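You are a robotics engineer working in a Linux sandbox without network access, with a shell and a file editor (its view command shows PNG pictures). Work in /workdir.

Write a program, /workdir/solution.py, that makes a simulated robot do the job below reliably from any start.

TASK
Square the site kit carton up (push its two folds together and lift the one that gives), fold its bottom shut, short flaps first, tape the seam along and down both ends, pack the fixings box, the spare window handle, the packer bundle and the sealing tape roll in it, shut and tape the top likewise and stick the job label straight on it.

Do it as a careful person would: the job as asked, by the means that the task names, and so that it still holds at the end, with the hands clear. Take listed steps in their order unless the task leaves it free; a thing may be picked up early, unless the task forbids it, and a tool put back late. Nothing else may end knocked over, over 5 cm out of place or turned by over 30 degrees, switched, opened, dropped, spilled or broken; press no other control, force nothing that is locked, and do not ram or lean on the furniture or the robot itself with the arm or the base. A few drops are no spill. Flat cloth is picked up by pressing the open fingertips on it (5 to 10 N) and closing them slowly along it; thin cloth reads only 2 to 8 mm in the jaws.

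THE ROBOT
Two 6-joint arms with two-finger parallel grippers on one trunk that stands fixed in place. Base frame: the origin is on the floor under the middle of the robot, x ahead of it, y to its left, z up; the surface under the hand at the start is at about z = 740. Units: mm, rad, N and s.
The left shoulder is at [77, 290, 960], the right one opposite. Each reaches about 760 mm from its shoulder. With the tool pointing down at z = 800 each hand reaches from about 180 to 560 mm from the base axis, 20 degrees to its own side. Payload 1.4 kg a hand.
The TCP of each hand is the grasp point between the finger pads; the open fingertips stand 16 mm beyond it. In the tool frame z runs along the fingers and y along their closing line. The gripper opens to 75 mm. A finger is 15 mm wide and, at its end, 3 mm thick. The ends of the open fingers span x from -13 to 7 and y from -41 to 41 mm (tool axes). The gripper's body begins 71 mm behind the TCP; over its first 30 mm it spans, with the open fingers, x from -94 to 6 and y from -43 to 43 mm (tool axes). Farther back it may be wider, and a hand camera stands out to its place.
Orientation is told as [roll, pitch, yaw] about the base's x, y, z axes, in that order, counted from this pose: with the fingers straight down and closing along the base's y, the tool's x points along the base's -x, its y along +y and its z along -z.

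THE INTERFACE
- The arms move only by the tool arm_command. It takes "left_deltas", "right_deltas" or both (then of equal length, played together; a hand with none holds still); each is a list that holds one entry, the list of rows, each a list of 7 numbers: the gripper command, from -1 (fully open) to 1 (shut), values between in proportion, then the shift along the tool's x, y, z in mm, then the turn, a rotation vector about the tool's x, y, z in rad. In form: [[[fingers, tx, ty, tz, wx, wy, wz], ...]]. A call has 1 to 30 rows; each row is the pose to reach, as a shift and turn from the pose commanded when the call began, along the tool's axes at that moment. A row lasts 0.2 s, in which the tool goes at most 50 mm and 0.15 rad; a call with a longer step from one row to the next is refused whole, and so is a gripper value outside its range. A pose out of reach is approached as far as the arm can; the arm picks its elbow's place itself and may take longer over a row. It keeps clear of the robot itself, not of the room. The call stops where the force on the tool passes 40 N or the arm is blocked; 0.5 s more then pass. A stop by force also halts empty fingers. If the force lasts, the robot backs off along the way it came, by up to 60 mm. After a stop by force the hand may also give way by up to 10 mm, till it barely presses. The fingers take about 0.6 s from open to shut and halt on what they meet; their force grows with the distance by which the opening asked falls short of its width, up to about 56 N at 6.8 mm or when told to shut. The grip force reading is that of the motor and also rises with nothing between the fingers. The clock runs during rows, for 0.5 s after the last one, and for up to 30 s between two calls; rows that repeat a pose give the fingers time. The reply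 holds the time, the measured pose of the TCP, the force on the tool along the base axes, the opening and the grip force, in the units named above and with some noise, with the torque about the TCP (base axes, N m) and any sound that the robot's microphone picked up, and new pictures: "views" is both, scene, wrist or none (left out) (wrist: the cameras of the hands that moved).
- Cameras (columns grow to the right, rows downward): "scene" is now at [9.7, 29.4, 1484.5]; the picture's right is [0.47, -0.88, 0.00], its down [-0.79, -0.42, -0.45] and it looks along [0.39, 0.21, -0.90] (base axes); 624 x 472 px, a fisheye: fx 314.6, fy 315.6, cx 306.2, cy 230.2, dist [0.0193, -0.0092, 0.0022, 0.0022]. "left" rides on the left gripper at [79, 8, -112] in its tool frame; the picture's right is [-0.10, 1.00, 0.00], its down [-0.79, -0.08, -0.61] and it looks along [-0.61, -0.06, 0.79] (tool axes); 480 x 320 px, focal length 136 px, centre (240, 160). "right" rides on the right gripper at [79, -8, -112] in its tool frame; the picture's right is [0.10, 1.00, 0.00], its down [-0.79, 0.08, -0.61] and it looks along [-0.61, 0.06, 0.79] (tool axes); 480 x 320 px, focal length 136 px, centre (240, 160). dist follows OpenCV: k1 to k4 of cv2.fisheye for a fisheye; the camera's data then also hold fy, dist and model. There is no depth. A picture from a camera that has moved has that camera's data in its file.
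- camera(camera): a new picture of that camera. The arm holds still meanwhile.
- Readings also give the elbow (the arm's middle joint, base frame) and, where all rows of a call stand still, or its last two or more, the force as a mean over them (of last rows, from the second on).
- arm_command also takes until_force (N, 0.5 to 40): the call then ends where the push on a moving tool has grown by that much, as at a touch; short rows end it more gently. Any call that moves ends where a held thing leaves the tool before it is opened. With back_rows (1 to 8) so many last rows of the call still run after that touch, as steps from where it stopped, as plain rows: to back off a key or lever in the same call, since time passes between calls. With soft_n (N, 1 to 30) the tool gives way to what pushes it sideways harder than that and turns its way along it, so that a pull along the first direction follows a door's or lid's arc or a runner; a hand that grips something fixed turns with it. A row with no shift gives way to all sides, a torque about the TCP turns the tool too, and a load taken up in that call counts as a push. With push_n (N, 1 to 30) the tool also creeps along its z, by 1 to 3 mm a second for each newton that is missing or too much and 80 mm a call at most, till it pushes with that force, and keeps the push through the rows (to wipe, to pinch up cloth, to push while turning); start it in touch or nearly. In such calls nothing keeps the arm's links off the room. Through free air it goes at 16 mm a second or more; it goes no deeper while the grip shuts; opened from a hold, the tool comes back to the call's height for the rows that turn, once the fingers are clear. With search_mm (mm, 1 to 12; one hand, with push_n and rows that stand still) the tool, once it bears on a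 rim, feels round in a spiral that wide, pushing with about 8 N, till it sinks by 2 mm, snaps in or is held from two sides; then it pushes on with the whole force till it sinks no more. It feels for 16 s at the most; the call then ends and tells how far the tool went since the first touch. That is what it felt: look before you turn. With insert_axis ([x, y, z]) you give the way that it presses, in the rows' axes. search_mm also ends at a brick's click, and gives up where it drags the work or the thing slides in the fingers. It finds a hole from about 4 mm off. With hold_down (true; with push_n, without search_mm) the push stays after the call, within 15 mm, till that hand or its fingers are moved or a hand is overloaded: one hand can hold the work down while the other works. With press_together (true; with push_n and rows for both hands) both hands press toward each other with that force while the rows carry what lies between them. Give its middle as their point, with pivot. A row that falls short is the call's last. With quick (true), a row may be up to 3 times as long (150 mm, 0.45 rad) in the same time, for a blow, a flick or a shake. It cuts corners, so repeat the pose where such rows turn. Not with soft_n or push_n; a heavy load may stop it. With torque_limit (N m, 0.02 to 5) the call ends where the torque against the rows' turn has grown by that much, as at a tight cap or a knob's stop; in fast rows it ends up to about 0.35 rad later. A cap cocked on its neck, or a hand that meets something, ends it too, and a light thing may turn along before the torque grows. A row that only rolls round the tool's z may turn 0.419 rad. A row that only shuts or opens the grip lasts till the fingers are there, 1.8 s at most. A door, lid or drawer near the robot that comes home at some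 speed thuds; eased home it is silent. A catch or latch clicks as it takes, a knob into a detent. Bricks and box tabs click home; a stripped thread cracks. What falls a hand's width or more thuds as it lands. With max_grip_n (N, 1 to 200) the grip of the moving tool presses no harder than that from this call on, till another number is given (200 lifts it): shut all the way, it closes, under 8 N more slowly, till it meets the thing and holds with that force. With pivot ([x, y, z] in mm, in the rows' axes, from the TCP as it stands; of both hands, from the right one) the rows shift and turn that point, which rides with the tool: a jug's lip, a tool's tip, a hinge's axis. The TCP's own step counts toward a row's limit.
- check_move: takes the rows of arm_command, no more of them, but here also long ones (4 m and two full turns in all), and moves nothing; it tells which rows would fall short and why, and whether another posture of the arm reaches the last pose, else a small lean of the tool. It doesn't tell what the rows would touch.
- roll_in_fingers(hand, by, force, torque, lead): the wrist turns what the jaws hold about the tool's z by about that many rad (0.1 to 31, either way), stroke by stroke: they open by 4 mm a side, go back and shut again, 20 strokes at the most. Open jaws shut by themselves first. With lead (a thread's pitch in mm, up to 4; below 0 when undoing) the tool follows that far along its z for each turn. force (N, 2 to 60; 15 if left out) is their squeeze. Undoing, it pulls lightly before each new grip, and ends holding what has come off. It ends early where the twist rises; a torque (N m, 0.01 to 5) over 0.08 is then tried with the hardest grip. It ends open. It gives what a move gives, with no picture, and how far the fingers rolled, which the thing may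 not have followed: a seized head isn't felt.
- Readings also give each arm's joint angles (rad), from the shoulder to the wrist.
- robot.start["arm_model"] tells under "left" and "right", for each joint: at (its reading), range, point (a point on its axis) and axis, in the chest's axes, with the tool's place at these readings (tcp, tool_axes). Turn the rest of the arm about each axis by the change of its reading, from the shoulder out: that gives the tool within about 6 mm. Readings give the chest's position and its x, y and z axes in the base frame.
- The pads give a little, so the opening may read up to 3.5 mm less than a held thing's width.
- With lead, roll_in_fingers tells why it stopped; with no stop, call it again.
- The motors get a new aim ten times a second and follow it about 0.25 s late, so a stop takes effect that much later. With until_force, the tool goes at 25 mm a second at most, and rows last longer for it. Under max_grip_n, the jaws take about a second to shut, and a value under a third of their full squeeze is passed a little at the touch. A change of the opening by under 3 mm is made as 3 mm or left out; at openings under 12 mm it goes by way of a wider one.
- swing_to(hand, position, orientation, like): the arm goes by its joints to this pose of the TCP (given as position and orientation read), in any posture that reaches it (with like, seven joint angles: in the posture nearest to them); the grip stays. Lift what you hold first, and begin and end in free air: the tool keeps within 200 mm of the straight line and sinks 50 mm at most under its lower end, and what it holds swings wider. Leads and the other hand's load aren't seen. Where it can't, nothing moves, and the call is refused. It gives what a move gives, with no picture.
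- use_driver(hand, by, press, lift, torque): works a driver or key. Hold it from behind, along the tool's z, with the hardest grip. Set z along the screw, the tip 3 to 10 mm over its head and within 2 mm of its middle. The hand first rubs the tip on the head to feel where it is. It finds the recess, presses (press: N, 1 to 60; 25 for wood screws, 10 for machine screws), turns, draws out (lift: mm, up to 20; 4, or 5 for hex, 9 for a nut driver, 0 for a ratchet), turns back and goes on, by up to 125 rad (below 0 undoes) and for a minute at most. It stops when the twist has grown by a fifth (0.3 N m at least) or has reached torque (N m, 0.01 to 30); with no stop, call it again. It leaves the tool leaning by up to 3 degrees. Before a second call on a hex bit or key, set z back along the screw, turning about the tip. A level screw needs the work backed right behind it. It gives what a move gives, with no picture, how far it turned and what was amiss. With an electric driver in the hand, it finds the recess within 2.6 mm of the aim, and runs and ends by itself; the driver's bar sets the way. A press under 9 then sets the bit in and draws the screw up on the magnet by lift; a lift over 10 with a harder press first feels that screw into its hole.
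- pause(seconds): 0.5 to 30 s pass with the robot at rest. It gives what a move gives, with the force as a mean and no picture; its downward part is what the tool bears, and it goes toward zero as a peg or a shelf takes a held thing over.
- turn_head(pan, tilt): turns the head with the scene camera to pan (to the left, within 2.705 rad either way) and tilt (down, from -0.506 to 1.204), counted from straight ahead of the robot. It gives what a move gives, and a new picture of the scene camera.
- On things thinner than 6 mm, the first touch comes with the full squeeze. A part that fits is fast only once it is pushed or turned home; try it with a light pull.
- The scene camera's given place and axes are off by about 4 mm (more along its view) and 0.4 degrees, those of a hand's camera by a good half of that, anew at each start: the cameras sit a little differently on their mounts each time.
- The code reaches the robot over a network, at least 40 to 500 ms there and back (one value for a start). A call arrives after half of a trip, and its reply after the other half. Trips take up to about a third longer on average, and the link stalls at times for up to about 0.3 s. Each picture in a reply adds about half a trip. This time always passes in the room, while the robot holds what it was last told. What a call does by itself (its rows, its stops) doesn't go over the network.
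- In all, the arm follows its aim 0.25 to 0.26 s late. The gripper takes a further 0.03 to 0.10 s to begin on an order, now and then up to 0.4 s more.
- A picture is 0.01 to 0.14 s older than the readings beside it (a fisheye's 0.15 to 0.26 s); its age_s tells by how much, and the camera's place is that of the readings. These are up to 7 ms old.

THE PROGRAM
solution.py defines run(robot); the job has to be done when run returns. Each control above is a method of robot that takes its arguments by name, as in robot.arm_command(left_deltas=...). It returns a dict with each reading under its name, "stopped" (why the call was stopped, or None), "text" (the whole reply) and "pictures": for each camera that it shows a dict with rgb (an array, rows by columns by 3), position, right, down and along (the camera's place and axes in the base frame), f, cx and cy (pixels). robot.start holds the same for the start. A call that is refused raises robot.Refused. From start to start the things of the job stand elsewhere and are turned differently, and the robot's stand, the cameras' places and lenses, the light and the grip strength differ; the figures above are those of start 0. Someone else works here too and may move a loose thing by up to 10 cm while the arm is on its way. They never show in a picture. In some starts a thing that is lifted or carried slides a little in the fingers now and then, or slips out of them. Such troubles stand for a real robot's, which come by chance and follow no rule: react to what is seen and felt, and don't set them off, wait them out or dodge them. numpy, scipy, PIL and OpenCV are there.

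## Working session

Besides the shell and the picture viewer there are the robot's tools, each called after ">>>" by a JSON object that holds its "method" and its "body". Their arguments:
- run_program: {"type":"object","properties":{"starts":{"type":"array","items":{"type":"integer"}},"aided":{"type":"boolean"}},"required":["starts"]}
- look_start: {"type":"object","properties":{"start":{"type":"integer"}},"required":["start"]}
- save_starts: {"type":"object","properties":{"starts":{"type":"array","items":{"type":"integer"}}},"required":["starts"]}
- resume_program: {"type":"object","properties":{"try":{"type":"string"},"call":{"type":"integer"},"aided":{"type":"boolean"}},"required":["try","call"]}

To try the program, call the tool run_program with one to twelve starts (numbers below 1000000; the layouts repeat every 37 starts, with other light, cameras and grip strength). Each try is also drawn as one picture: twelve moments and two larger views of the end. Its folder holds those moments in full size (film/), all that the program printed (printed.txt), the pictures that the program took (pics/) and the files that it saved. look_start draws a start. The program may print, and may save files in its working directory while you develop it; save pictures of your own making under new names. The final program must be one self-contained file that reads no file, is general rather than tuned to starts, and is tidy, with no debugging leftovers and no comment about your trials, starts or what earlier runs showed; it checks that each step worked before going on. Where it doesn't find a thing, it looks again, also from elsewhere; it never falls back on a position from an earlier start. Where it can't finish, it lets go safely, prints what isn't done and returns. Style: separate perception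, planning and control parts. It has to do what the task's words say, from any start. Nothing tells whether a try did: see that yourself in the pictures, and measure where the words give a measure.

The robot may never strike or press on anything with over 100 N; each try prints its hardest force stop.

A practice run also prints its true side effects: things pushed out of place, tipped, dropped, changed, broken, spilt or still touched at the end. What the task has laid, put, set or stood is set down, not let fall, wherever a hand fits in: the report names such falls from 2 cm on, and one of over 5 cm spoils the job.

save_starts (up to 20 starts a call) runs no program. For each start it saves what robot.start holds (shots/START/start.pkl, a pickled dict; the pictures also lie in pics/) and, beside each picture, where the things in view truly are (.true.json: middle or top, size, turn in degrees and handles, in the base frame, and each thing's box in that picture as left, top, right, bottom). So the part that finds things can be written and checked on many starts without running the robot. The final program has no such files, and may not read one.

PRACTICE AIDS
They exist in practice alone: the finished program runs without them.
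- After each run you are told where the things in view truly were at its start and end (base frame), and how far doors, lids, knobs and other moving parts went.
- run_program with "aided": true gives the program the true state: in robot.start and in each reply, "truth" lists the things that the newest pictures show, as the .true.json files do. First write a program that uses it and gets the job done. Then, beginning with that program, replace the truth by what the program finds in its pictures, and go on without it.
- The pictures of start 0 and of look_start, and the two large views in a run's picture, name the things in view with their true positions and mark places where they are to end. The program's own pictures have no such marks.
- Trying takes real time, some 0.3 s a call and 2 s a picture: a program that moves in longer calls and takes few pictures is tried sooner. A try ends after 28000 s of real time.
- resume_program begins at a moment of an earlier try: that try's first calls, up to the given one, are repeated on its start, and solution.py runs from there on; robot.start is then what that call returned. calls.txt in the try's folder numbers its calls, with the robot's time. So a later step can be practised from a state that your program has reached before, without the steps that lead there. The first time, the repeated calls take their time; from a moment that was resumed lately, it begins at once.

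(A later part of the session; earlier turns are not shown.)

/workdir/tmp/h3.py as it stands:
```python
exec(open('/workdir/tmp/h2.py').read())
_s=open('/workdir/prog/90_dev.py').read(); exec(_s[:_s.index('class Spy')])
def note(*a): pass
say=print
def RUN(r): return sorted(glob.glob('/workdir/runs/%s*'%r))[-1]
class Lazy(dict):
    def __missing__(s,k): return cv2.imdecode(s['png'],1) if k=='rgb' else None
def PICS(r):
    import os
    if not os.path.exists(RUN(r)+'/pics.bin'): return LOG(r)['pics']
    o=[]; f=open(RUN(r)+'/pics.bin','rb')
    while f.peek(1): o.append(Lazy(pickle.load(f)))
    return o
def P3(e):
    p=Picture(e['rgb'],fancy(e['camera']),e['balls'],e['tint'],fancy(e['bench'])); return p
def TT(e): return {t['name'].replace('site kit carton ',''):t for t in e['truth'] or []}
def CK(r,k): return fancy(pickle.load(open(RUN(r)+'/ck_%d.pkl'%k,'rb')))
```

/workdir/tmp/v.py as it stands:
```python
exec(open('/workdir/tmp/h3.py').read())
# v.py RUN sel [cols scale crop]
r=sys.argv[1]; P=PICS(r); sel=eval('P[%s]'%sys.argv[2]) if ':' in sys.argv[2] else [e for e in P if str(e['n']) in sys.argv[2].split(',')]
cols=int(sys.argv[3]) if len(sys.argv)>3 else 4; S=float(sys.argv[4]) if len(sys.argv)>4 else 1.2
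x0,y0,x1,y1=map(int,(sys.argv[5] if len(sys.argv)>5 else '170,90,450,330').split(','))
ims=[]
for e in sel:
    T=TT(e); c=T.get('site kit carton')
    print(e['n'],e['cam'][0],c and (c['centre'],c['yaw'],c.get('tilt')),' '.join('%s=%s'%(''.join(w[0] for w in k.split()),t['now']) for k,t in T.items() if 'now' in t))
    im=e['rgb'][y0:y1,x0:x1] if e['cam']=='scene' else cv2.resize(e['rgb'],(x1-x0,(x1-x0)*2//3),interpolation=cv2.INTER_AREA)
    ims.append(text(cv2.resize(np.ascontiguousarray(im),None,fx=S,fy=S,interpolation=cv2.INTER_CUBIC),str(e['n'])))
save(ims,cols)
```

```bash
cd /workdir; cat prog/30_things.py; cat prog/20_arm.py
```

```text
# --------------------------------------------------------------------------------------
# Models of the things
# --------------------------------------------------------------------------------------

Solid = namedtuple("Solid", "colour points")  # convex
Kind = namedtuple("Kind", "name build yaws")  # build(*angles) gives its solids

ANY_WAY, EITHER_END, ROUND, FACING = range(-180, 180, 10), range(-110, 70, 10), (0,), (-6, 0, 6)

LENGTH, WIDTH, HEIGHT, FLAP, CARD = 220.0, 150.0, 96.0, 74.5, 3.5
SHORT_HINGE = 44.0  # above the middle of the walls
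FEEDER_HEIGHT = 75.0
LABEL_LENGTH, LABEL_WIDTH = 114.0, 76.0


def prism(colour, outline, low, high):
    return Solid(colour, np.array([(x, y, z) for x, y in outline for z in (low, high)], float))


def cuboid(colour, xs, ys, zs):
    return prism(colour, list(itertools.product(xs, ys)), *zs)


def drum(colour, x, y, radius, zs):
    outline = [(x + radius * cos(a), y + radius * sin(a)) for a in range(0, 360, 20)]
    return prism(colour, outline, *zs)


def rigid(name, yaws, *solids):
    return Kind(name, lambda: solids, yaws)


def folds(angle):
    """The four folds of the lying carton, from the one that stays to the one that gives."""
    rise = WIDTH * np.array([cos(angle), 0.0, sin(angle)])
    stays, below = np.array([-LENGTH / 2, 0, CARD]), np.array([LENGTH / 2, 0, CARD])
    return stays, stays + rise, below, below + rise


def lying_carton(angle):
    outward = np.array([(-1, 0, -1), (-1, 0, 1), (1, 0, -1), (1, 0, 1)]) * [sin(angle), 0, 1] * CARD
    return [Solid("warm", np.array([fold + (0, end * (HEIGHT / 2 + FLAP), 0)
                                    for fold in folds(angle) + outward for end in (-1, 1)]))]


def flap_axes(end, angle):
    """Along a flap and out of its outer face; the flap stands on the wall that faces `end`."""
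    return cos(angle) * UP - sin(angle) * end, cos(angle) * end + sin(angle) * UP


def standing_carton(middle, *angles):
    """Walls with their middle at that height; flaps on the +x, -x, +y and -y wall."""
    solids = [cuboid("warm", (-TO_END, TO_END), (-TO_SIDE, TO_SIDE), (0, middle + HEIGHT / 2))]
    for facing, angle in zip((0, 180, 90, 270), angles):
        end, across = heading(facing), heading(facing + 90)
        out, up, wide = ((LENGTH / 2, SHORT_HINGE, WIDTH / 2 - 2) if facing % 180 == 0
                         else (WIDTH / 2, HEIGHT / 2, LENGTH / 2))
        along, face = flap_axes(end, angle)
        hinge = out * end + (middle + up) * UP
        solids.append(Solid("warm", hinge + (CORNERS + (1, 0, 1))
                            @ np.array([FLAP / 2 * along, wide * across, CARD / 2 * face])))
    return solids


TO_FLAP_EDGES, TO_SHUT_FACE = HEIGHT / 2 + FLAP + 1.5, HEIGHT / 2 + CARD  # from the walls' middle
TO_END, TO_SIDE = LENGTH / 2 + CARD, WIDTH / 2 + CARD
LYING = Kind("carton", lying_carton, ANY_WAY)
UPSIDE_DOWN = Kind("carton", functools.partial(standing_carton, TO_FLAP_EDGES), EITHER_END)
ON_END = rigid("carton", range(-90, 90, 10),
               cuboid("warm", (-TO_FLAP_EDGES, TO_SHUT_FACE), (-TO_SIDE, TO_SIDE), (0, 2 * TO_END)))
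UPRIGHT = Kind("carton", functools.partial(standing_carton, TO_SHUT_FACE), EITHER_END)
WALL_MIDDLE = {UPSIDE_DOWN: TO_FLAP_EDGES, UPRIGHT: TO_SHUT_FACE}
OPEN, SHUT = (0.0,) * 4, (90.0,) * 4

FIXINGS = rigid("fixings box", EITHER_END, cuboid("warm", (-55, 55), (-25, 25), (0, 32)))
HANDLE = rigid("window handle", ANY_WAY,
               cuboid("warm", (-71, -7), (10, 20), (0, 18)),
               cuboid("warm", (-46, -31), (-6, 10), (2, 16)),
               prism("warm", [(-48, -5), (-47, -19), (60, -11), (71, -5), (58, 1)], 0, 18))
BUNDLE = rigid("packer bundle", EITHER_END, cuboid("green", (-50, 50), (-14.5, 14.5), (0, 24)))
ROLL = rigid("sealing tape roll", ROUND, drum("dark", 0, 0, 27, (0, 20)))
CONTENTS = (FIXINGS, HANDLE, BUNDLE, ROLL)
GUN = rigid("tape gun", ANY_WAY,
            cuboid("red", (-153, -28), (-28, -5), (14, 44)),
            drum("warm", 31.5, 7, 55, (5, 55)),
            drum("dark", 141.5, -50.5, 12, (4, 56)))
FEEDER = rigid("label feeder", ANY_WAY,
               cuboid("dark", (-23, 84), (-59, 59), (0, FEEDER_HEIGHT - 1)),
               cuboid("white", (-LABEL_LENGTH / 2, LABEL_LENGTH / 2),
                      (-LABEL_WIDTH / 2, LABEL_WIDTH / 2), (FEEDER_HEIGHT - 1, FEEDER_HEIGHT)))
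LEAFLET = rigid("leaflet", FACING,
                cuboid("white", (-96, 96), (-210, 210), (0, 3)),
                *(Solid("white", np.array([(0.513 * z - 96 + thick, y, z) for z in heights
                                           for y in (-210, 210) for thick in (0, 4)]))
                  for heights in itertools.pairwise((0, 45, 95, 160, 265))))
BENCH_DEPTH, BENCH_WIDTH = 691.0, 1329.0
BENCH = rigid("bench", FACING, cuboid("bench", (-BENCH_DEPTH / 2, BENCH_DEPTH / 2),
                                   (-BENCH_WIDTH / 2, BENCH_WIDTH / 2), (-0.1, 0)))


class Thing(namedtuple("Thing", "kind spot angles", defaults=[()])):
    """A thing at its place on the bench, with the angles of its folds if it has any."""

    @property
    def frame(self):
        return pose_of(self.spot)

    def solids(self):
        p, R = self.frame
        return [Solid(colour, p + points @ R.T) for colour, points in self.kind.build(*self.angles)]

    def boxes(self):
        return [block(self.frame, points.min(0), points.max(0))
                for _, points in self.kind.build(*self.angles)]

    def balls(self):
        return np.vstack([fill(box, 25.0) for box in self.boxes()])

    def moved(self, spot):
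        return self._replace(spot=spot)


def rim(carton):
    """The frame in the middle of a standing carton, at the height of its long flaps' hinges."""
    return pose_of(carton.spot, TABLE + WALL_MIDDLE[carton.kind] + HEIGHT / 2)


def is_flat(thing):
    return thing.kind is LYING and thing.angles[0] < 12


def is_square(carton):
    return carton.kind is not LYING or carton.angles[0] > 84


def uncreased(carton):
    """The sides whose long flaps still stand straight."""
    return [side for side, angle in zip((1, -1), carton.angles[2:]) if angle < 11]


def skewed(thing):
    """The lying tube with its walls leaning otherwise under the same top."""
    angles = (45.0, 60.0, 75.0, 90.0, 110.0) if thing.kind is LYING and not is_flat(thing) else ()
    return [Thing(LYING, Spot(*point(thing.frame, WIDTH * (cos(thing.angles[0]) - cos(angle)), 0, 0)[:2],
                              thing.spot.yaw), (angle,)) for angle in angles]


def reshaped(thing):
    """The other shapes that a carton may have taken: it may be skewed or toppled, and its long
    flaps may stand otherwise."""
    pairs = [*itertools.product((0.0, 25.0, 53.0), repeat=2), SHUT[2:]]
    if thing.kind is LYING or thing.kind is UPSIDE_DOWN and max(thing.angles) < 11:
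        return [Thing(UPSIDE_DOWN, thing.spot, OPEN),
                *(Thing(LYING, thing.spot, (angle,)) for angle in (2.0, 35.0, 90.0))]
    return [thing._replace(angles=(*thing.angles[:2], *pair)) for pair in pairs if thing.angles]


def open_walls(carton):
    """The walls of the upright carton with their open flaps, as boxes."""
    top = TO_SHUT_FACE + TO_FLAP_EDGES
    return [block(carton.frame, s * np.array(low), s * np.array(high) + top * UP) for s in (-1, 1)
            for low, high in (((LENGTH / 2, -TO_SIDE, 0), (TO_END, TO_SIDE, 0)),
                              ((-TO_END, WIDTH / 2, 0), (TO_END, TO_SIDE, 0)))]


def overhang(bench, points):
    """How far points lie beyond the bench's green top; below 0 inside it."""
    local = np.abs((points - bench.frame.p) @ bench.frame.R)
    return np.maximum(local[..., 0] - BENCH_DEPTH / 2, local[..., 1] - BENCH_WIDTH / 2)
# --------------------------------------------------------------------------------------
# Model of the robot
# --------------------------------------------------------------------------------------

SIDE = {"left": 1.0, "right": -1.0}
OTHER = {"left": "right", "right": "left"}
LIMITS = np.array([[-2.583, 3.019], [-1.536, 2.059], [0.45, 3.054],
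                   [-1.536, 1.536], [0.035, 3.107], [-2.059, 2.059]])
STIFFNESS = np.array([80.0, 80.0, 80.0, 10.0, 10.0, 10.0])  # N m per rad
UPPER_ARM, FOREARM, ELBOW_OFFSET, WRIST_LINK = 264.0, 245.0, 60.0, 74.0
WRIST_TO_TCP = np.array([44.0, 0.0, 166.3])
FINGERTIP = np.array([-3.0, 0.0, 16.0])
WIDE_OPEN = 75.0
FRICTION = np.array([10.0, 22.0, 20.0, 18.0, 14.0, 10.0])  # the joints' dead bands, in mrad


def shoulder(hand):
    return np.array([60.0, 300.0 * SIDE[hand], 960.0])


def inverse(hand, pose):
    """Joint angles for a pose; the elbow's angle passes its limit if the pose is too far off."""
    x, z = pose.R[:, 0], pose.R[:, 2]
    wrist = pose.p - pose.R @ WRIST_TO_TCP - shoulder(hand)
    swing = math.atan2(wrist[1], wrist[0])
    out = np.array([math.cos(swing), math.sin(swing), 0.0])
    aside = math.asin(max(-1.0, min(1.0, z[1] * out[0] - z[0] * out[1])))
    pitch = math.atan2(-z[2], z @ out)
    if pitch < -2:
        pitch += 2 * math.pi
    r = math.hypot(wrist[0], wrist[1]) - 20.0 - WRIST_LINK * math.cos(pitch)
    h = wrist[2] + WRIST_LINK * math.sin(pitch)
    a, b = UPPER_ARM, math.hypot(FOREARM, ELBOW_OFFSET)
    d = min(max(math.hypot(r, h), 20.0), a + b - 0.01)
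    lift = math.atan2(r, h) - math.acos((a * a + d * d - b * b) / (2 * a * d))
    elbow = (math.pi - math.acos((a * a + b * b - d * d) / (2 * a * b))
             + math.atan2(ELBOW_OFFSET, FOREARM))
    flex = pitch - (lift + elbow - math.pi / 2)
    elbow -= max(0.0, math.hypot(r, h) - d) / 200
    unrolled = -math.sin(pitch) * out - math.cos(pitch) * UP
    roll = math.atan2(cross(unrolled, x) @ z, unrolled @ x)
    s = SIDE[hand]
    return np.array([-s * swing, lift, elbow, flex, math.pi / 2 + s * aside, -s * roll])


def chain(hand, q):
    """The tool's pose, and a point on and the direction of each joint's axis."""
    s = SIDE[hand]
    out = np.array([math.cos(q[0]), -s * math.sin(q[0]), 0.0])
    across = np.array([-out[1], out[0], 0.0])

    def way(pitch):
        return math.cos(pitch) * out - math.sin(pitch) * UP

    fore = q[1] + q[2] - math.pi / 2
    pitch, aside, roll = fore + q[3], s * (q[4] - math.pi / 2), -s * q[5]
    root = shoulder(hand) + 20.0 * out
    elbow = root + UPPER_ARM * way(q[1] - math.pi / 2)
    flexor = elbow + FOREARM * way(fore) + ELBOW_OFFSET * way(fore - math.pi / 2)
    wrist = flexor + WRIST_LINK * way(pitch)
    z = math.cos(aside) * way(pitch) + math.sin(aside) * across
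    unrolled = way(pitch + math.pi / 2)
    x = math.cos(roll) * unrolled + math.sin(roll) * cross(z, unrolled)
    R = np.array([x, cross(z, x), z]).T
    points = np.array([shoulder(hand), root, elbow, flexor, wrist, wrist])
    axes = np.array([-s * UP, across, across, across, -s * unrolled, -s * z])
    return Pose(wrist + R @ WRIST_TO_TCP, R), points, axes


def resting(hand):
    return Pose(np.array([130.0, 570.0 * SIDE[hand], 1010.0]), about_z(75 * SIDE[hand]) @ TOOL_DOWN)


def forward(hand, q):
    return chain(hand, q)[0]


def joint_margin(q):
    return float(np.minimum(q - LIMITS[:, 0], LIMITS[:, 1] - q).min())


def within_limits(q):
    return np.clip(q, LIMITS[:, 0] + 0.015, LIMITS[:, 1] - 0.015)


def reachable(hand, pose):
    """The pose itself, or a near one that keeps inside the joints' limits."""
    q = inverse(hand, pose)
    return pose if joint_margin(q) > 0.01 else forward(hand, within_limits(q))


def give(hand, q, at):
    """How far each joint gives way, per newton along each axis, when the tool pushes at a point."""
    _, points, axes = chain(hand, q)
    return np.cross(axes, at - points) / 1000 / STIFFNESS[:, None]


class Calibration(namedtuple("Calibration", "joints shift mount")):
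    """What has to be added to an arm's joint readings, to its place and to its camera's pose."""

    SPREAD = np.array([0.03] * 6 + [6.0, 5.0, 3.0] + [2.0] * 3 + [0.004] * 3)

    @classmethod
    def of(cls, values):
        return cls(values[:6], values[6:9], Pose(values[9:12], rotation(values[12:])))

    def tool(self, hand, q):
        p, R = forward(hand, q + self.joints)
        return Pose(p + self.shift, R)

    def readings(self, hand, pose):
        return inverse(hand, Pose(pose.p - self.shift, pose.R)) - self.joints


FINGER_BALLS = np.array([(-3, 1, 11, 5), (-8, 2, 4, 6), (1, 2, 2, 5), (-13, 3, -8, 9), (-2, 3, -9, 8),
                         (-22, 5, -22, 12), (-6, 5, -23, 11), (-42, 8, -38, 15), (-10, 8, -42, 15),
                         (-70, 8, -56, 14)], float)
PALM_BALLS = np.array([(x, y, -80, 22) for x in (-16, -44, -72) for y in (-21, 21)]
                      + [(-44, 0, z, 31) for z in (-115, -140, -165)]
                      + [(x, 0, -113 - x / 12, 7) for x in range(0, 70, 11)] + [(90, 0, -120, 16)],
                      float)


def hand_balls(opening):
    finger = FINGER_BALLS + [0, opening / 2, 0, 0]
    return np.vstack([finger, finger * [1, -1, 1, 1], PALM_BALLS])


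def carried_by(pose, balls):
    return np.hstack([pose.p + balls[:, :3] @ pose.R.T, balls[:, 3:]])


def arm_balls(hand, q, on_tool):
    """Balls that fill the arm, after those that ride on its tool."""
    pose, (_, root, elbow, flexor, wrist, _), axes = chain(hand, q)
    back, link = SIDE[hand] * axes[4], unit(wrist - flexor)
    offset = cross(unit(flexor - elbow), axes[1])
    balls = [(*wrist + back * d - link * e, r)
             for d, e, r in ((35, 0, 32), (60, 0, 31), (60, 35, 28), (35, 60, 30), (0, 74, 40))]
    balls += [(*elbow + (flexor - elbow) * t + offset * 30 * (1 - t), r)
              for t, r in zip(np.linspace(0, 0.85, 7), (58, 52, 42, 36, 34, 34, 34))]
    balls += [(*root + (elbow - root) * t, r)
              for t, r in zip(np.linspace(0.2, 0.85, 5), (45, 42, 42, 45, 52))]
    return np.vstack([carried_by(pose, on_tool), balls])


BASE = Pose(np.zeros(3), np.eye(3))
TRUNK = [block(BASE, (-80, -420, 860), (160, 420, 895)),
         block(BASE, (-80, -50, 890), (5, 50, 1550)),
         *(block(BASE, (-80, 245 * s, 790), (178, 420 * s, 900)) for s in SIDE.values())]


def gap_to_body(hand, balls):
    """Of an arm's balls from the trunk, and of its hand and wrist from its own shoulder."""
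    joint = np.array([[*shoulder(hand) + 18 * X, 68.0]])
    return min(gap_to_boxes(balls[:-10], TRUNK), gap_between_balls(balls[:-12], joint))
```

```bash
cd /workdir; python3 tmp/v.py 087_start453 62,67,89,112,119,131,135,147 4 1.6 150,60,470,330 | cut -c1-200
```

```text
62 s None 
67 s None 
89 s None 
112 s None 
119 s None 
131 s None 
135 s None 
147 s None 
```

View /workdir/tmp/m.png

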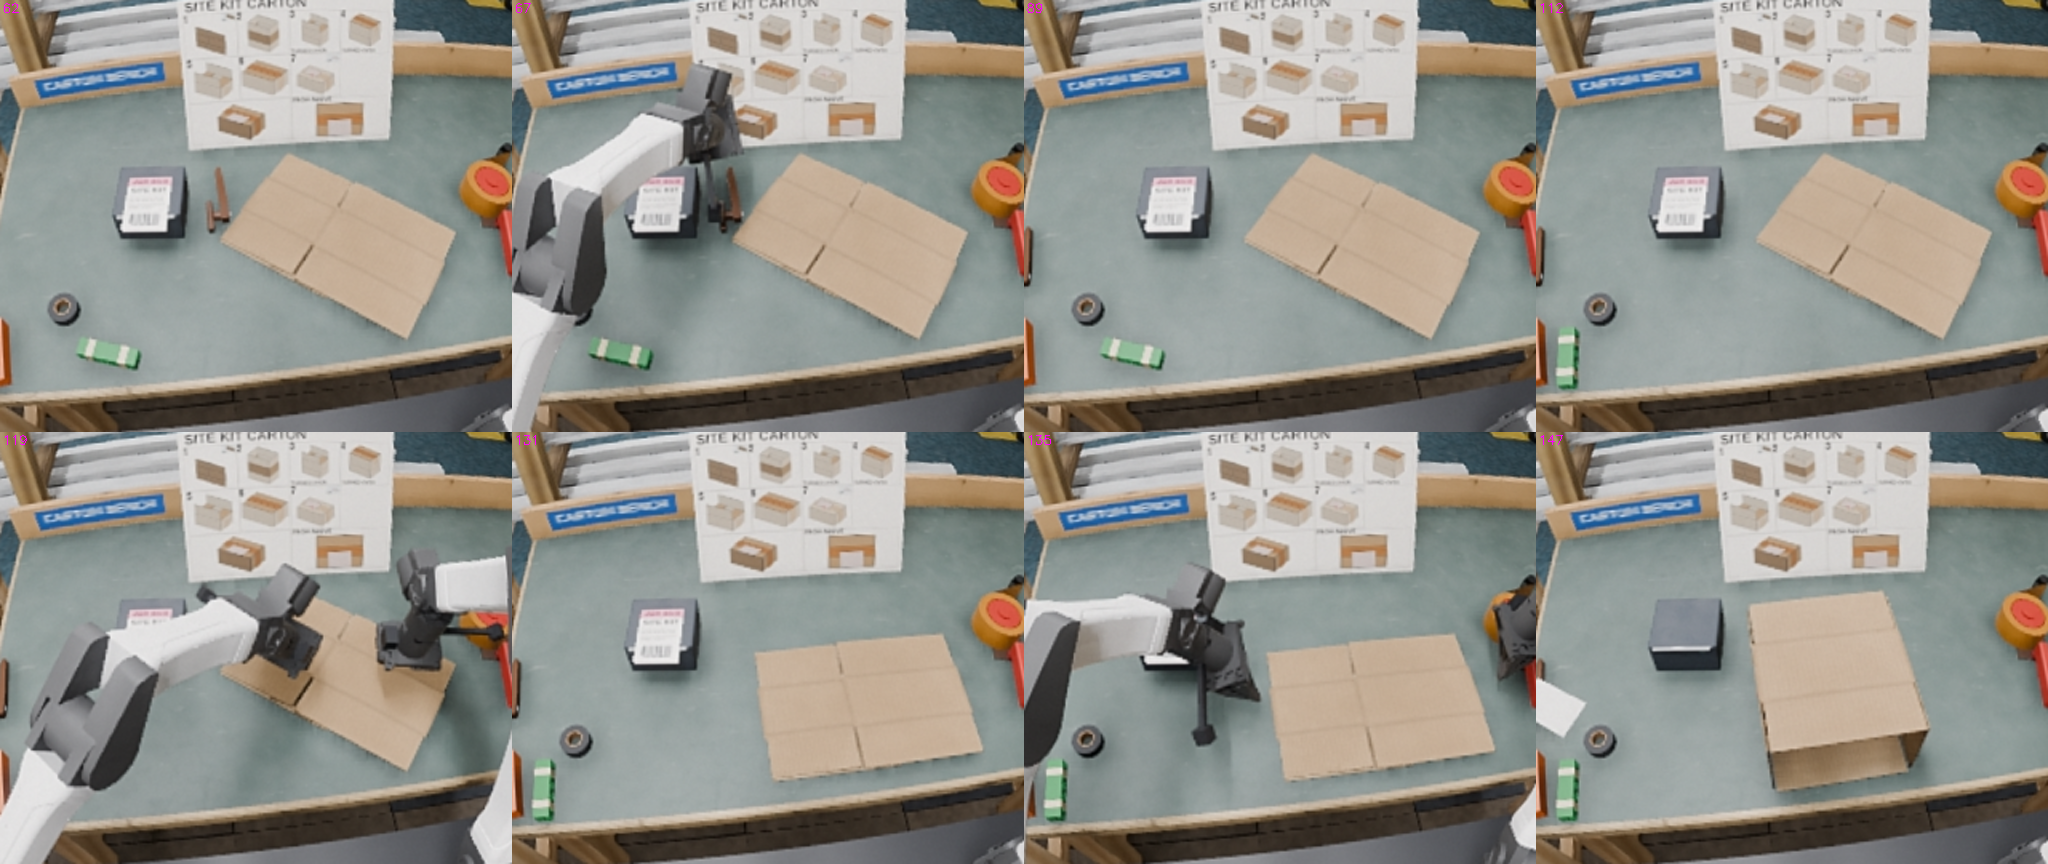

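```bash
cd /workdir; cat tmp/cam.py; cat tmp/f.py; python3 tmp/f.py 087_start453 132 147 left | cut -c1-220; sed -n 1,140p prog/45_moves.py
```

```text
exec(open('/workdir/tmp/h3.py').read())
# cam.py RUN ck from to hand : pose of the hand and its gaps from the things
r=sys.argv[1]; ck=CK(r,int(sys.argv[2])); h=sys.argv[5]; cal=ck['A']['calibration'][h]
T=ck['job']['things']
for e in LOG(r)['calls']:
    if int(sys.argv[3])<=e['n']<=int(sys.argv[4]) and e['name']!='camera':
        R=Rotation.from_euler('xyz',e['reply'][h+'_orientation']).as_matrix()@TOOL_DOWN
        q=inverse(h,Pose(np.array(e['reply'][h+'_position'],float),R)); p=cal.tool(h,q)
        B=arm_balls(h,inverse(h,p),hand_balls(e['reply'][h+'_opening']))
        g={n[:4]:min((round(gap_to_boxes(b[None],t.boxes())),k) for k,b in enumerate(B)) for n,t in T.items()}
        print(e['n'],'tcp',p.p.round(),'z',p.R[:,2].round(2),'cam',point(p,90,0,-120).round(),'F',np.round(e['reply'][h+'_force']),{k:v for k,v in g.items() if v[0]<15},'q',q.round(2) if len(sys.argv)>6 else '')
exec(open('/workdir/tmp/h3.py').read())
for c in LOG(sys.argv[1])['calls']:
    if int(sys.argv[2])<=c['n']<=int(sys.argv[3]) and c['name']!='camera':
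        r=c['reply']; print(c['n'],*[np.round(r[h+k],d).tolist() if d else [int(v) for v in np.round(r[h+k])] for h in (sys.argv[4:] or SIDE) for k,d in (('_position',0),('_force',0))],r.get('heard') or '')
132 [414, -33, 860] [-3, 1, 0] 
133 [418, -38, 815] [0, 1, 0] 
134 [418, -37, 815] [0, 0, 1] 
136 [409, -33, 757] [-4, 3, 4] 
137 [412, -62, 758] [-3, 7, 3] 
138 [411, -65, 759] [1, 14, 5] 
139 [412, -54, 757] [2, 9, 7] 
140 [412, -52, 755] [0, 5, 5] 
141 [411, 69, 830] [2, 0, -1] 
142 [406, 112, 852] [0, -1, -1] 
143 [407, 113, 853] [0, -1, -1] 
144 [407, 113, 853] [0, 0, -1] 
145 [121, 565, 1006] [1, 0, -1] 
146 [121, 565, 1007] [0, 0, 0] 
# --------------------------------------------------------------------------------------
# Planning: how the hands work on the things
# --------------------------------------------------------------------------------------

NO_FORCE = np.zeros(3)


class Aim(namedtuple("Aim", "pose force at", defaults=[NO_FORCE, None])):
    """A pose of the tool in which it pushes with a force at a point, by default at the TCP."""

    @property
    def point(self):
        return self.pose.p if self.at is None else self.at

    def shifted(self, by):
        return Aim(Pose(self.pose.p + by, self.pose.R), self.force, self.point + by)


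def touching(frame, place, along, closing, force=NO_FORCE, contact=FINGERTIP):
    """The aim that brings a point of the tool to a place; all but that point are in the frame."""
    R, at = frame.R @ tool_axes(along, closing), point(frame, *place)
    return Aim(Pose(at - R @ contact, R), frame.R @ force, at)


def both(aim, values):
    """A path for each hand, with one aim for each of the values."""
    return {hand: [aim(hand, value) for value in values] for hand in SIDE}


# Squaring up: the left fingertips stop the fold that stays, the right ones lift the other.

FLAT_FOLDS = {"left": -LENGTH / 2 * X, "right": (LENGTH / 2 + WIDTH) * X}


def at_fold(hand, frame, place, push=0.0, down=0.0):
    s = SIDE[hand]
    return touching(frame, place, leaning(35 if s > 0 else -12, 6), -X, (s * push, 0, -down))


def before_fold(hand, lying):
    angle = 0 if hand == "left" or is_flat(lying) else lying.angles[0]
    aim = opening_up(hand, lying.frame, FLAT_FOLDS[hand] - 22 * SIDE[hand] * X, angle)
    return Aim(raised(aim.pose, 0 if angle else 50))


def opening_up(hand, frame, start, angle, harder=0.0):
    """The aim when the walls stand at an angle; start is where the fingertips met their fold.
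    Against a harder push the left fingertips brace themselves on the bench."""
    def by_angle(*pairs):
        return np.interp(angle, pairs[::2], pairs[1::2])

    wall, normal = np.array([cos(angle), 0, sin(angle)]), np.array([-sin(angle), 0, cos(angle)])
    force = by_angle(0, 1, 55, 4) * normal - by_angle(0, 16, 10, 15, 30, 9, 60, 6, 105, 5, 145, 2) * wall
    if hand == "right":
        return touching(frame, start + WIDTH * (wall - X),
                        leaning(by_angle(30, -12, 100, 25), by_angle(30, 6, 100, 24)), -X,
                        force - harder * unit(LENGTH * X + WIDTH * wall),
                        FINGERTIP + by_angle(20, 0, 70, 20) * np.array([0, 0.42, -1]))
    return touching(frame, start + max(angle - 100, 0) * np.array([-4, 0, 2.5]),
                    leaning(by_angle(40, 35, 90, 50), 7), -X,
                    (harder / 3 - force[0], 0, -4 - harder) if angle <= 100 else NO_FORCE)


# Moving the open carton, which a squeeze would skew: the left hand pinches a long bottom flap,
# turned in the flap's plane. A lying carton is tipped over its far edge, which stays on the bench
# but for the middle of the way; with little room behind, it is drawn nearer from the start.
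# A hand that can't come level with the flap starts at a slant.

FlapHold = namedtuple("FlapHold", "carton spot side turn slant drawn")
TIPPED = (0, 0.25, 0.75, 1), (90, 60, 22, 0)  # degrees still to go, at some shares of the way


def tipped_by_the_flap(hold, share):
    """At a share of the way: the frame in the carton's middle, its level axes, and the degrees to go."""
    start, lying = hold.carton.spot, hold.carton.kind is LYING
    if lying:
        start = Spot(*point(hold.carton.frame, WIDTH * cos(hold.carton.angles[0]), TO_FLAP_EDGES + TO_SIDE, 0)[:2],
                     start.yaw)
    to_go = np.interp(share, *TIPPED) * lying
    nearer, across = (between(start, hold.spot, np.interp(share, during, (0, 1)))
                      for during in ((0 if hold.drawn else 0.3, 0.6), (0.36, 0.69)))
    level = pose_of(across._replace(x=nearer.x), TABLE + np.interp(share, (0.25, 0.35, 0.65, 0.75), (0, 25, 25, 0)))
    middle = point(level, *about_x(to_go) @ (0, TO_SIDE, TO_FLAP_EDGES) - TO_SIDE * Y)
    return Pose(middle, level.R @ about_x(to_go)), level.R, to_go


def by_the_flap(hold, share, back=0.0, weight=0.0):
    """The aim at a share of the way from where the carton lies or stands to standing at the spot."""
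    middle, level, to_go = tipped_by_the_flap(hold, share)
    slanted = level @ about_x(min(to_go, 90 - hold.slant))
    pinched = point(middle, 0, hold.side * (WIDTH + CARD) / 2, HEIGHT / 2 + FLAP - 20)
    return Aim(Pose(pinched + back * slanted @ UP, slanted @ tool_axes(leaning(hold.turn, 0), Y)),
               weight * UP, middle.p)


# Turning over and carrying: the carton hangs between the two shut grippers' tips and swings
# about them. A pivot is a frame between the tips, with its y axis towards the left hand.

Hold = namedtuple("Hold", "start end half lift sweep pitches", defaults=[0.0, None])
CARTON_WEIGHT, SQUEEZE = 2.0, 8.5
SWEEP = 60.0  # how far the tools pitch along with a carton that swings


def clamping(hand, pivot, half, pitch, squeeze=0.0, bear=0.0):
    s = SIDE[hand]
    return touching(pivot, s * half * Y, (cos(pitch), -0.85 * s, -sin(pitch)), Y, (0, -s * squeeze, bear))


def pivot_on_its_way(hold, share):
    top = hold.end.p[2] + hold.lift
    pivot = blend(hold.start, hold.end, np.interp(share, (0.1 if hold.sweep else 0.14, 0.75), (0, 1)))
    pivot.p[2] = np.interp(share, (0, 0.5 if hold.sweep else 0.15, 0.75, 1),
                           (hold.start.p[2], top, top, hold.end.p[2]))
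    return pivot


def swinging(hand, hold, share, squeeze=0.0):
    """The aim at a share of the way from lifting the carton to setting it down."""
    pitch = hold.pitches[hand] + np.interp(share, (0.1, 0.7), (0, hold.sweep))
    return clamping(hand, pivot_on_its_way(hold, share), hold.half, pitch, squeeze,
                    np.interp(share, (0, 0.1, 0.9, 1), (0, 1, 1, -1)) * CARTON_WEIGHT / 2 * (squeeze > 0))


def carton_on_its_way(carton, hold, share):
    """The box that the carton fills at a share of the way, with either kind of hold."""
    if isinstance(hold, FlapHold):
        middle = tipped_by_the_flap(hold, share)[0]
        return Box(middle.p, middle.R, np.array([TO_END, TO_SIDE, TO_FLAP_EDGES]))
    box, (p, R) = carton.boxes()[0], pivot_on_its_way(hold, share)
    swung = Pose(p, R @ about_y(min(180 * share, 90) if hold.sweep else 0))
    return Box(*compose(swung, seen_from(hold.start, Pose(box.centre, box.axes))), box.half)


def beside(hand, hold, at_end=False):
    """A fingertip's width from the carton, before the hold or after it."""
    return clamping(hand, hold[at_end], hold.half + 28, hold.pitches[hand] + at_end * hold.sweep)


def pivot_in(thing, place, turn=0.0):
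    return compose(thing.frame, Pose(np.array(place, float), about_z(turn)))
```

```bash
cd /workdir; python3 tmp/cam.py 087_start453 1 132 146 left q | cut -c1-250; sed -n 1,130p prog/65_skills.py
```

```text
132 tcp [421. -25. 854.] z [ 0.1 -0.6 -0.8] cam [318.  42. 941.] F [-3.  1.  0.] {} q [0.6 0.7 1.6 0.5 1.1 0.6]
133 tcp [425. -29. 810.] z [ 0.1 -0.6 -0.8] cam [321.  39. 895.] F [0. 1. 0.] {} q [0.6 0.8 1.6 0.3 1.1 0.6]
134 tcp [424. -29. 809.] z [ 0.1 -0.6 -0.8] cam [321.  39. 895.] F [0. 0. 1.] {} q [0.6 0.8 1.6 0.3 1.1 0.6]
136 tcp [415. -23. 752.] z [ 0.1 -0.5 -0.8] cam [316.  41. 844.] F [-4.  3.  4.] {} q [0.6 0.9 1.6 0.2 1.1 0.6]
137 tcp [419. -52. 752.] z [ 0.1 -0.6 -0.8] cam [320.  14. 843.] F [-3.  7.  3.] {} q [0.6 0.9 1.5 0.2 1.1 0.7]
138 tcp [417. -55. 754.] z [ 0.1 -0.6 -0.8] cam [317.  14. 841.] F [ 1. 14.  5.] {} q [0.6 0.9 1.6 0.2 1.1 0.7]
139 tcp [418. -45. 752.] z [ 0.1 -0.6 -0.8] cam [318.  28. 836.] F [2. 9. 7.] {} q [0.6 0.9 1.6 0.1 1.1 0.7]
140 tcp [418. -43. 750.] z [ 0.1 -0.7 -0.7] cam [318.  44. 821.] F [-0.  5.  5.] {} q [ 0.5  0.9  1.7 -0.1  0.9  0.7]
141 tcp [417.  76. 826.] z [ 0.1 -0.8 -0.6] cam [318. 166. 893.] F [ 2. -0. -1.] {} q [0.3 0.6 1.9 0.2 0.8 0.4]
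142 tcp [413. 119. 849.] z [ 0.1 -0.8 -0.7] cam [315. 209. 918.] F [ 0. -1. -1.] {} q [0.2 0.5 1.9 0.4 0.8 0.2]
143 tcp [413. 120. 850.] z [ 0.1 -0.8 -0.7] cam [315. 209. 919.] F [ 0. -1. -1.] {} q [0.2 0.5 1.9 0.4 0.8 0.2]
144 tcp [414. 120. 850.] z [ 0.1 -0.8 -0.7] cam [315. 209. 919.] F [-0. -0. -1.] {} q [0.2 0.5 1.9 0.4 0.8 0.2]
145 tcp [ 131.  569. 1003.] z [ 0. -0. -1.] cam [ 107.  484. 1124.] F [ 1. -0. -1.] {} q [-1.3  0.2  1.5  1.4  1.6 -0.1]
146 tcp [ 131.  569. 1003.] z [ 0. -0. -1.] cam [ 107.  484. 1124.] F [0. 0. 0.] {} q [-1.3  0.2  1.5  1.4  1.6 -0.1]
class Skills:
    """The motions that touch things. Each begins with the hands at its first aims, in free air."""

    def __init__(self, arms):
        self.arms = arms

    def miss(self, paths):
        """How far the worse hand is from the end of its path."""
        return max(np.linalg.norm(self.arms.reached(hand, path[-1]) - path[-1].point)
                   for hand, path in paths.items())

    def follow(self, paths, step=6.0, stay=0):
        self.arms.move(step, 0.06, stay, **paths)
        note('follow',{h:(self.arms.reached(h,p[-1])-p[-1].point).round().tolist() for h,p in paths.items()})
        return self.miss(paths)

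    def holds(self, hand):
        return self.arms.asked[hand] == 0 and self.arms.opening(hand) > 9

    def grip(self, hand, thing, grasp):
        arms, grip, pose = self.arms, GRIPS[thing.kind], compose(thing.frame, grasp)
        for height, tries in ((50, 1), (43, 1), (36, 1), (22, 1), (10, 1), (0, 2)):
            over = arms.settle(hand, Aim(above(pose, height)), tries, tries - 1.0, step=8)[2] - pose.p[2] - height
            expect(height > 10 or over < 11, f"the fingers land on the {thing.kind.name}")
        arms.fingers(grip.force, **{hand: 0.0})
        note('grip',thing.kind.name,arms.opening(hand),arms.pose(hand).p-pose.p)
        expect(self.holds(hand) and arms.opening(hand) < grip.width + 12 + 10 * lean_of(grasp),
               f"the {thing.kind.name} is not in the jaws")
        arms.load[hand] = Load(grip.weight, balance_point(thing.kind, grasp), carried(thing, grasp))

    def lift(self, hand, height):
        pose = self.arms.pose(hand)
        self.arms.move(6.0, stay=1, **{hand: [Aim(raised(pose, 15))]})
        self.arms.move(12.0, stay=1, **{hand: [Aim(above(pose, height))]})

    def slide(self, hand, thing, grasp, spot):
        """Moves a gripped thing along the bench, which bears half of its weight."""
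        arms = self.arms
        arms.load[hand] = arms.load[hand]._replace(weight=arms.load[hand].weight / 2)
        path = [Aim(compose(pose_of(between(thing.spot, spot, share)), grasp)) for share in np.linspace(0, 1, 9)]
        self.follow({hand: path}, 8, 1)
        arms.settle(hand, path[-1], 6, 4.0, UP)
        arms.load[hand] = NOTHING
        arms.trim[hand] = np.zeros(3)
        arms.move(4.0, stay=1, **{hand: [Aim(arms.pose(hand))]})
        arms.fingers(**{hand: jaws_for(thing.kind, grasp)})
        arms.move(10.0, **{hand: [Aim(above(arms.pose(hand), HOVER))]})

    def lower(self, hand, pose, height):
        """Lowers a held thing to a pose and hands its weight over. Gives how far it stays above."""
        arms, load = self.arms, self.arms.load[hand]
        arms.settle(hand, Aim(above(pose, height)), 3)
        arms.trim[hand][2] = 0.0
        arms.settle(hand, Aim(raised(pose, 12)), 2, step=10, against=UP)
        arms.load[hand] = load._replace(weight=0.0)
        for down in (1, 3, 6):
            over = arms.settle(hand, Aim(pose, -down * UP), 1, step=4)[2] - pose.p[2]
            if over < 3:
                break
        arms.load[hand] = load
        return over

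    def set_down(self, hand, pose, height, aside=(0, 0, 0)):
        """From a height above the pose, and a step aside each time that something is in the way."""
        arms = self.arms
        for n, leeway in enumerate((14, 14, 44)):
            place = Pose(pose.p + n * np.array(aside), pose.R)
            if self.lower(hand, place, height) < leeway:
                break
            note('caught',arms.pose(hand).p-pose.p)
        else:
            arms.move(10.0, **{hand: [Aim(above(place, height))]})
            raise Trouble(f"what the {hand} hand holds does not go down")
        note('set',arms.opening(hand),arms.pose(hand).p-pose.p)
        arms.fingers(**{hand: arms.opening(hand) + (8 if height > HOVER else 18)})
        arms.load[hand] = NOTHING
        arms.move(10.0, **{hand: [Aim(above(place, height))]})

    def drag(self, drag):
        def paths(spots, up=0.0, down=0.0):
            return {press.hand: [pressing_on(press, spot, up, down) for spot in spots] for press in drag.presses}

        start, down = drag.thing.spot, 11.0 if drag.thing.kind is GUN else 7.0 if is_flat(drag.thing) else 4.0
        self.follow(paths([start], 6))
        self.follow(paths([start], 0, down), stay=1)
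        self.follow(paths([between(start, drag.spot, share) for share in np.linspace(0, 1, 9)], 0, down), 8)
        for _ in range(2):
            for hand, (aim,) in paths([drag.spot]).items():
                self.arms.trim[hand] += np.clip(aim.point - self.arms.reached(hand, aim), -15, 15) * (1, 1, 0)
            self.follow(paths([drag.spot], 0, down), stay=1)
        self.arms.trim = {hand: np.zeros(3) for hand in SIDE}
        self.follow(paths([drag.spot], 0, down))
        self.follow(paths([drag.spot], 40), 10)

    def push_folds_together(self, frame):
        """Gives the places, in the flat carton's frame, where the fingertips meet its folds."""
        def tips():
            return {hand: seen_from(frame, Pose(self.arms.tip(hand), frame.R)).p for hand in SIDE}

        def at(places, out, push, down):
            return {hand: [at_fold(hand, frame, places[hand] - SIDE[hand] * out * X, push, down)] for hand in SIDE}

        self.follow(at({hand: fold + 2 * UP for hand, fold in FLAT_FOLDS.items()}, 18, 0, 3), 8)
        self.follow(at({hand: FLAT_FOLDS[hand] + tip * UP for hand, tip in tips().items()}, -10, 3, 1.5), 4)
        met = tips()
        note('folds',met)
        expect(abs(met["right"][0] - met["left"][0] - LENGTH - WIDTH - 8) < 22, "the fingertips miss the folds")
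        self.follow({hand: [opening_up(hand, frame, met[hand], 0)] for hand in SIDE}, 5)
        return tips()

    def open_up(self, lying):
        """Lifts the fold that gives, and takes it past square because the card springs back.
        Till its new creases give way the carton rises like a plank, and is pushed harder."""
        def through(first, last, harder=0.0):
            self.follow(both(lambda hand, angle: opening_up(hand, frame, starts[hand], angle, harder),
                             np.linspace(first, last, 2 + int(abs(last - first) / 5))), stay=2 * (last < 70))

        def flat():
            note('span',np.linalg.norm(self.arms.tip("right") - self.arms.tip("left")))
            return np.linalg.norm(self.arms.tip("right") - self.arms.tip("left")) > LENGTH + WIDTH - 22

        frame, angle = lying.frame, lying.angles[0]
        starts = FLAT_FOLDS
        if is_flat(lying):
            starts = self.push_folds_together(frame)
            through(0, 60)
            angle = 60
            for harder in (3, 7, 11, 15, 19):
                if not flat():
                    break
```

```bash
cd /workdir; sed -n 1,215p prog/50_plan.py
```

```text
# --------------------------------------------------------------------------------------
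# Planning: free ways, places and grasps
# --------------------------------------------------------------------------------------

def boxes_of(things):
    return [box for thing in things for box in thing.boxes()]


def bench_top(leeway=0.0):
    return [block(BASE, (190, -1200, TABLE - 200), (1200, 1200, TABLE - leeway))]


def clearance(hand, q, on_tool, boxes, other_arm=None):
    balls = arm_balls(hand, q, on_tool)
    gaps = [gap_to_boxes(balls, boxes), gap_to_body(hand, balls)]
    if other_arm is not None:
        gaps.append(gap_between_balls(balls, other_arm))
    return min(gaps)


def route(hand, start, goal, on_tool, boxes, other_arm, margin=30.0):
    """Joint angles to pass through on a free way from start to goal, or None."""
    def room(q):
        return clearance(hand, q, on_tool, boxes, other_arm)

    ends = [(q, room(q) - 3) for q in (start, goal)]

    def free(a, b):
        count = int(np.abs(b - a).max() / 0.05) + 2
        for t in sorted(np.linspace(0, 1, count), key=lambda t: abs(t - 0.5)):
            q = a + (b - a) * t
            if room(q) < min(margin, *(gap + 40 * np.abs(q - end).max() for end, gap in ends)):
                return False
        return True

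    def drawn_back(q, up, back):
        p, R = forward(hand, q)
        return np.clip(inverse(hand, Pose(p + up * UP - back * R[:, 2], R)), *(LIMITS + (0.05, -0.05)).T)

    if free(start, goal):
        return [goal]
    trees = [[[end]] for end in (start, goal)]
    for tree, end in zip(trees, (start, goal)):
        for up, back in ((50, 0), (0, 50), (120, 0), (60, 80), (200, 40)):
            if free(end, drawn_back(end, up, back)):
                tree.append([end, drawn_back(end, up, back)])
    for out, home in itertools.product(*trees):
        if free(out[-1], home[-1]):
            return out[1:] + home[::-1]
    chance = np.random.default_rng(0)
    for n in range(500):
        grown, other = trees[n % 2], trees[1 - n % 2]
        q = start + (goal - start) * chance.random() + chance.normal(size=6) * (0.25 + n / 800)
        way = min(grown, key=lambda way: np.linalg.norm(way[-1] - q))
        if joint_margin(q) > 0.05 and free(way[-1], q):
            grown.append(way + [q])
            for back in sorted(other, key=lambda way: np.linalg.norm(way[-1] - q))[:3]:
                if free(q, back[-1]):
                    out, home = (grown[-1], back) if n % 2 == 0 else (back, grown[-1])
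                    return out[1:] + home[::-1]
    return None


def viewpoints(hand):
    """Poses above the bench, in postures like those of the work, for calibrating a hand."""
    s = SIDE[hand]
    return [Pose(np.array([x, y * s, z]), about_z(yaw * s) @ about_y(-pitch) @ about_x(-lean * s)
                 @ TOOL_DOWN @ about_z(roll * s))
            for x, y, z, yaw, pitch, lean, roll in ((370, 330, 930, -70, 0, 0, 0),
                                                    (330, 150, 940, -10, -10, 0, 0),
                                                    (420, 60, 930, 10, 10, 45, -15),
                                                    (500, 130, 920, -20, 40, 0, -80),
                                                    (470, 200, 920, -10, 35, 0, 85))]


SHUT_HAND = hand_balls(0.0)


def merit(paths, boxes=(), on_tool=SHUT_HAND, room=25.0):
    """1 or more if the hands can follow their paths with ease, 0 or less if they can't."""
    postures, ease = [], math.inf
    for hand, path in paths.items():
        for aim in path:
            postures.append((hand, inverse(hand, aim.pose)))
            ease = min(ease, joint_margin(postures[-1][1]) / 0.15)
            if ease <= 0:
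                return ease
    return min(ease, *(clearance(hand, q, on_tool, boxes) / room for hand, q in postures))


def choose(options, merits, enough=1.0):
    """The first option whose merits are all enough, else the one whose worst merit is best."""
    best = Choice(0.0, None)
    for option in options:
        worst = math.inf
        for value in merits(option):
            worst = min(worst, value)
            if worst <= best.merit:
                break
        if worst > best.merit:
            best = Choice(worst, option)
        if best.merit >= enough:
            break
    return best


def first_good(choices, enough):
    return choose(choices, lambda choice: [choice.merit], enough).option or Choice(0.0, None)


def arms_apart(left, right):
    return min(gap_between_balls(*(arm_balls(hand, inverse(hand, aim.pose), SHUT_HAND)
                                   for hand, aim in zip(SIDE, aims))) for aims in zip(left, right))


def joined(*parts):
    return {hand: [aim for paths in parts for aim in paths.get(hand, ())] for hand in SIDE}


def carried(thing, grasp):
    """The balls of a thing as they ride on a tool that holds it."""
    return carried_by(seen_from(grasp, BASE), thing.moved(Spot(0, 0, 0)).balls() - (0, 0, TABLE, 0))


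def balance_point(kind, grasp):
    """Where a thing's weight acts, in the axes of a tool that holds it."""
    return seen_from(grasp, Pose(np.array([15.0 * (kind is GUN), 0, 15]), np.eye(3))).p


def sag_under_gun(pose):
    q = inverse("right", pose)
    bend = give("right", q, point(pose, *balance_point(GUN, TAPING_GRASP))) @ (GRIPS[GUN].weight * UP)
    return np.linalg.norm(forward("right", q + bend).p - pose.p)


def squared(lying):
    """The carton as it is expected to lie once it is squared."""
    slid = point(lying.frame, -SQUARING_SLIDE * is_flat(lying), 0, 0)
    return Thing(LYING, Spot(*slid[:2], lying.spot.yaw), (90.0,))


def squaring_paths(flat):
    def aim(hand, angle):
        return opening_up(hand, flat.frame, FLAT_FOLDS[hand] - 15 * SIDE[hand] * X * (angle == 0), angle)
    return both(aim, (0, 30, 60, 100, 120, 143))


def hold_path(hand, hold):
    return ([swinging(hand, hold, share) for share in (0.7, 0, 0.5, 1, 0.3)]
            + [beside(hand, hold), beside(hand, hold, True)])


def fit_hold(hold, boxes):
    """The hold with the pitch that suits each hand best."""
    def merits(hand):
        return lambda pitch: [merit({hand: hold_path(hand, hold._replace(pitches={hand: pitch}))},
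                                    boxes, room=15)]

    pitches = {}
    for hand in SIDE:
        tried = (45, 30, 60, 15, 75) if hold.sweep else (65, 50, 80, 35, 95, 20, 110)
        pitches[hand] = choose(tried, merits(hand))
        if pitches[hand].option is None:
            return Choice(0.0, None)
    return Choice(min(choice.merit for choice in pitches.values()),
                  hold._replace(pitches={hand: choice.option for hand, choice in pitches.items()}))


def fit_flap_hold(carton, spot, boxes, drawn=False):
    def merits(hold):
        aims = [by_the_flap(hold, share) for share in (0, 1, 0.35, 0.65, 0.15, 0.5, 0.85)]
        yield 2 * merit({"left": aims + [by_the_flap(hold, 0, 55), by_the_flap(hold, 1, 60)]}, boxes)

    ways = [(1, slant) for slant in (0, 8, 16, 24, 30)] if carton.kind is LYING else [(1, 0), (-1, 0)]
    return choose((FlapHold(carton, spot, side, turn, slant, drawn) for side, slant in ways
                   for turn in (30, 15, 42, 0, 52)), merits)


def short_flap_paths(carton):
    return both(lambda hand, angle: on_short_flap(hand, carton, angle, gap=20 * (angle == 0)), (0, 70, OVERBEND[carton.kind]))


def long_flap_paths(carton):
    return joined(both(lambda hand, angle: on_long_flap(hand, carton, angle, gap=25 * (angle < 30)), (20, 50, 90)),
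                  {"left": [astride_seam(carton, 70), astride_seam(carton), beside_seam(carton)]})


def taping_paths(carton):
    end, top = TO_END + ROLLER_RADIUS, CARD + ROLLER_RADIUS
    return {"right": [with_roller(carton, (x, 0, z), slope) for x, z, slope in (
        (end + 25, top + 15, 85), (end + 25, top - 60, 88), (78, top, 84), (0, top, 60),
        (-55, top, 43), (-end - 20, top, 43), (-end, top - 60, 43), (-end, top - 60, 62))]}


def slope_at_side(carton):
    """The slope at which the gun can be set against the carton's right side, or None."""
    def merits(slope):
        yield merit({"right": [with_roller(carton, (80, -TO_SIDE - ROLLER[2] - gap, z), slope)
                               for gap, z in ((30, 45), (25, -25), (0, -25))]}) - 0.5

    return choose((85, 75, 65, 50), merits, 0.5).option


def label_paths(pinch, feeder):
    frame = label_frame(feeder)
    return {pinch.hand: [pinching(pinch, frame, *LABEL_PEEL[0], back=50)]
            + [pinching(pinch, frame, *way) for way in LABEL_PEEL[::3]]}


def laying_paths(pinch, carton):
    target, other = compose(rim(carton), pinch.place), OTHER[pinch.hand]
    return {pinch.hand: [pinching(pinch, target, *LABEL_LAY[0]), pinching(pinch, target, *LABEL_LAY[-1]),
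                         pinching(pinch, target, *LABEL_LAY[-1], back=55)],
            other: [on_label(other, carton, target, x, 40) for x in (48, -48)]}
```

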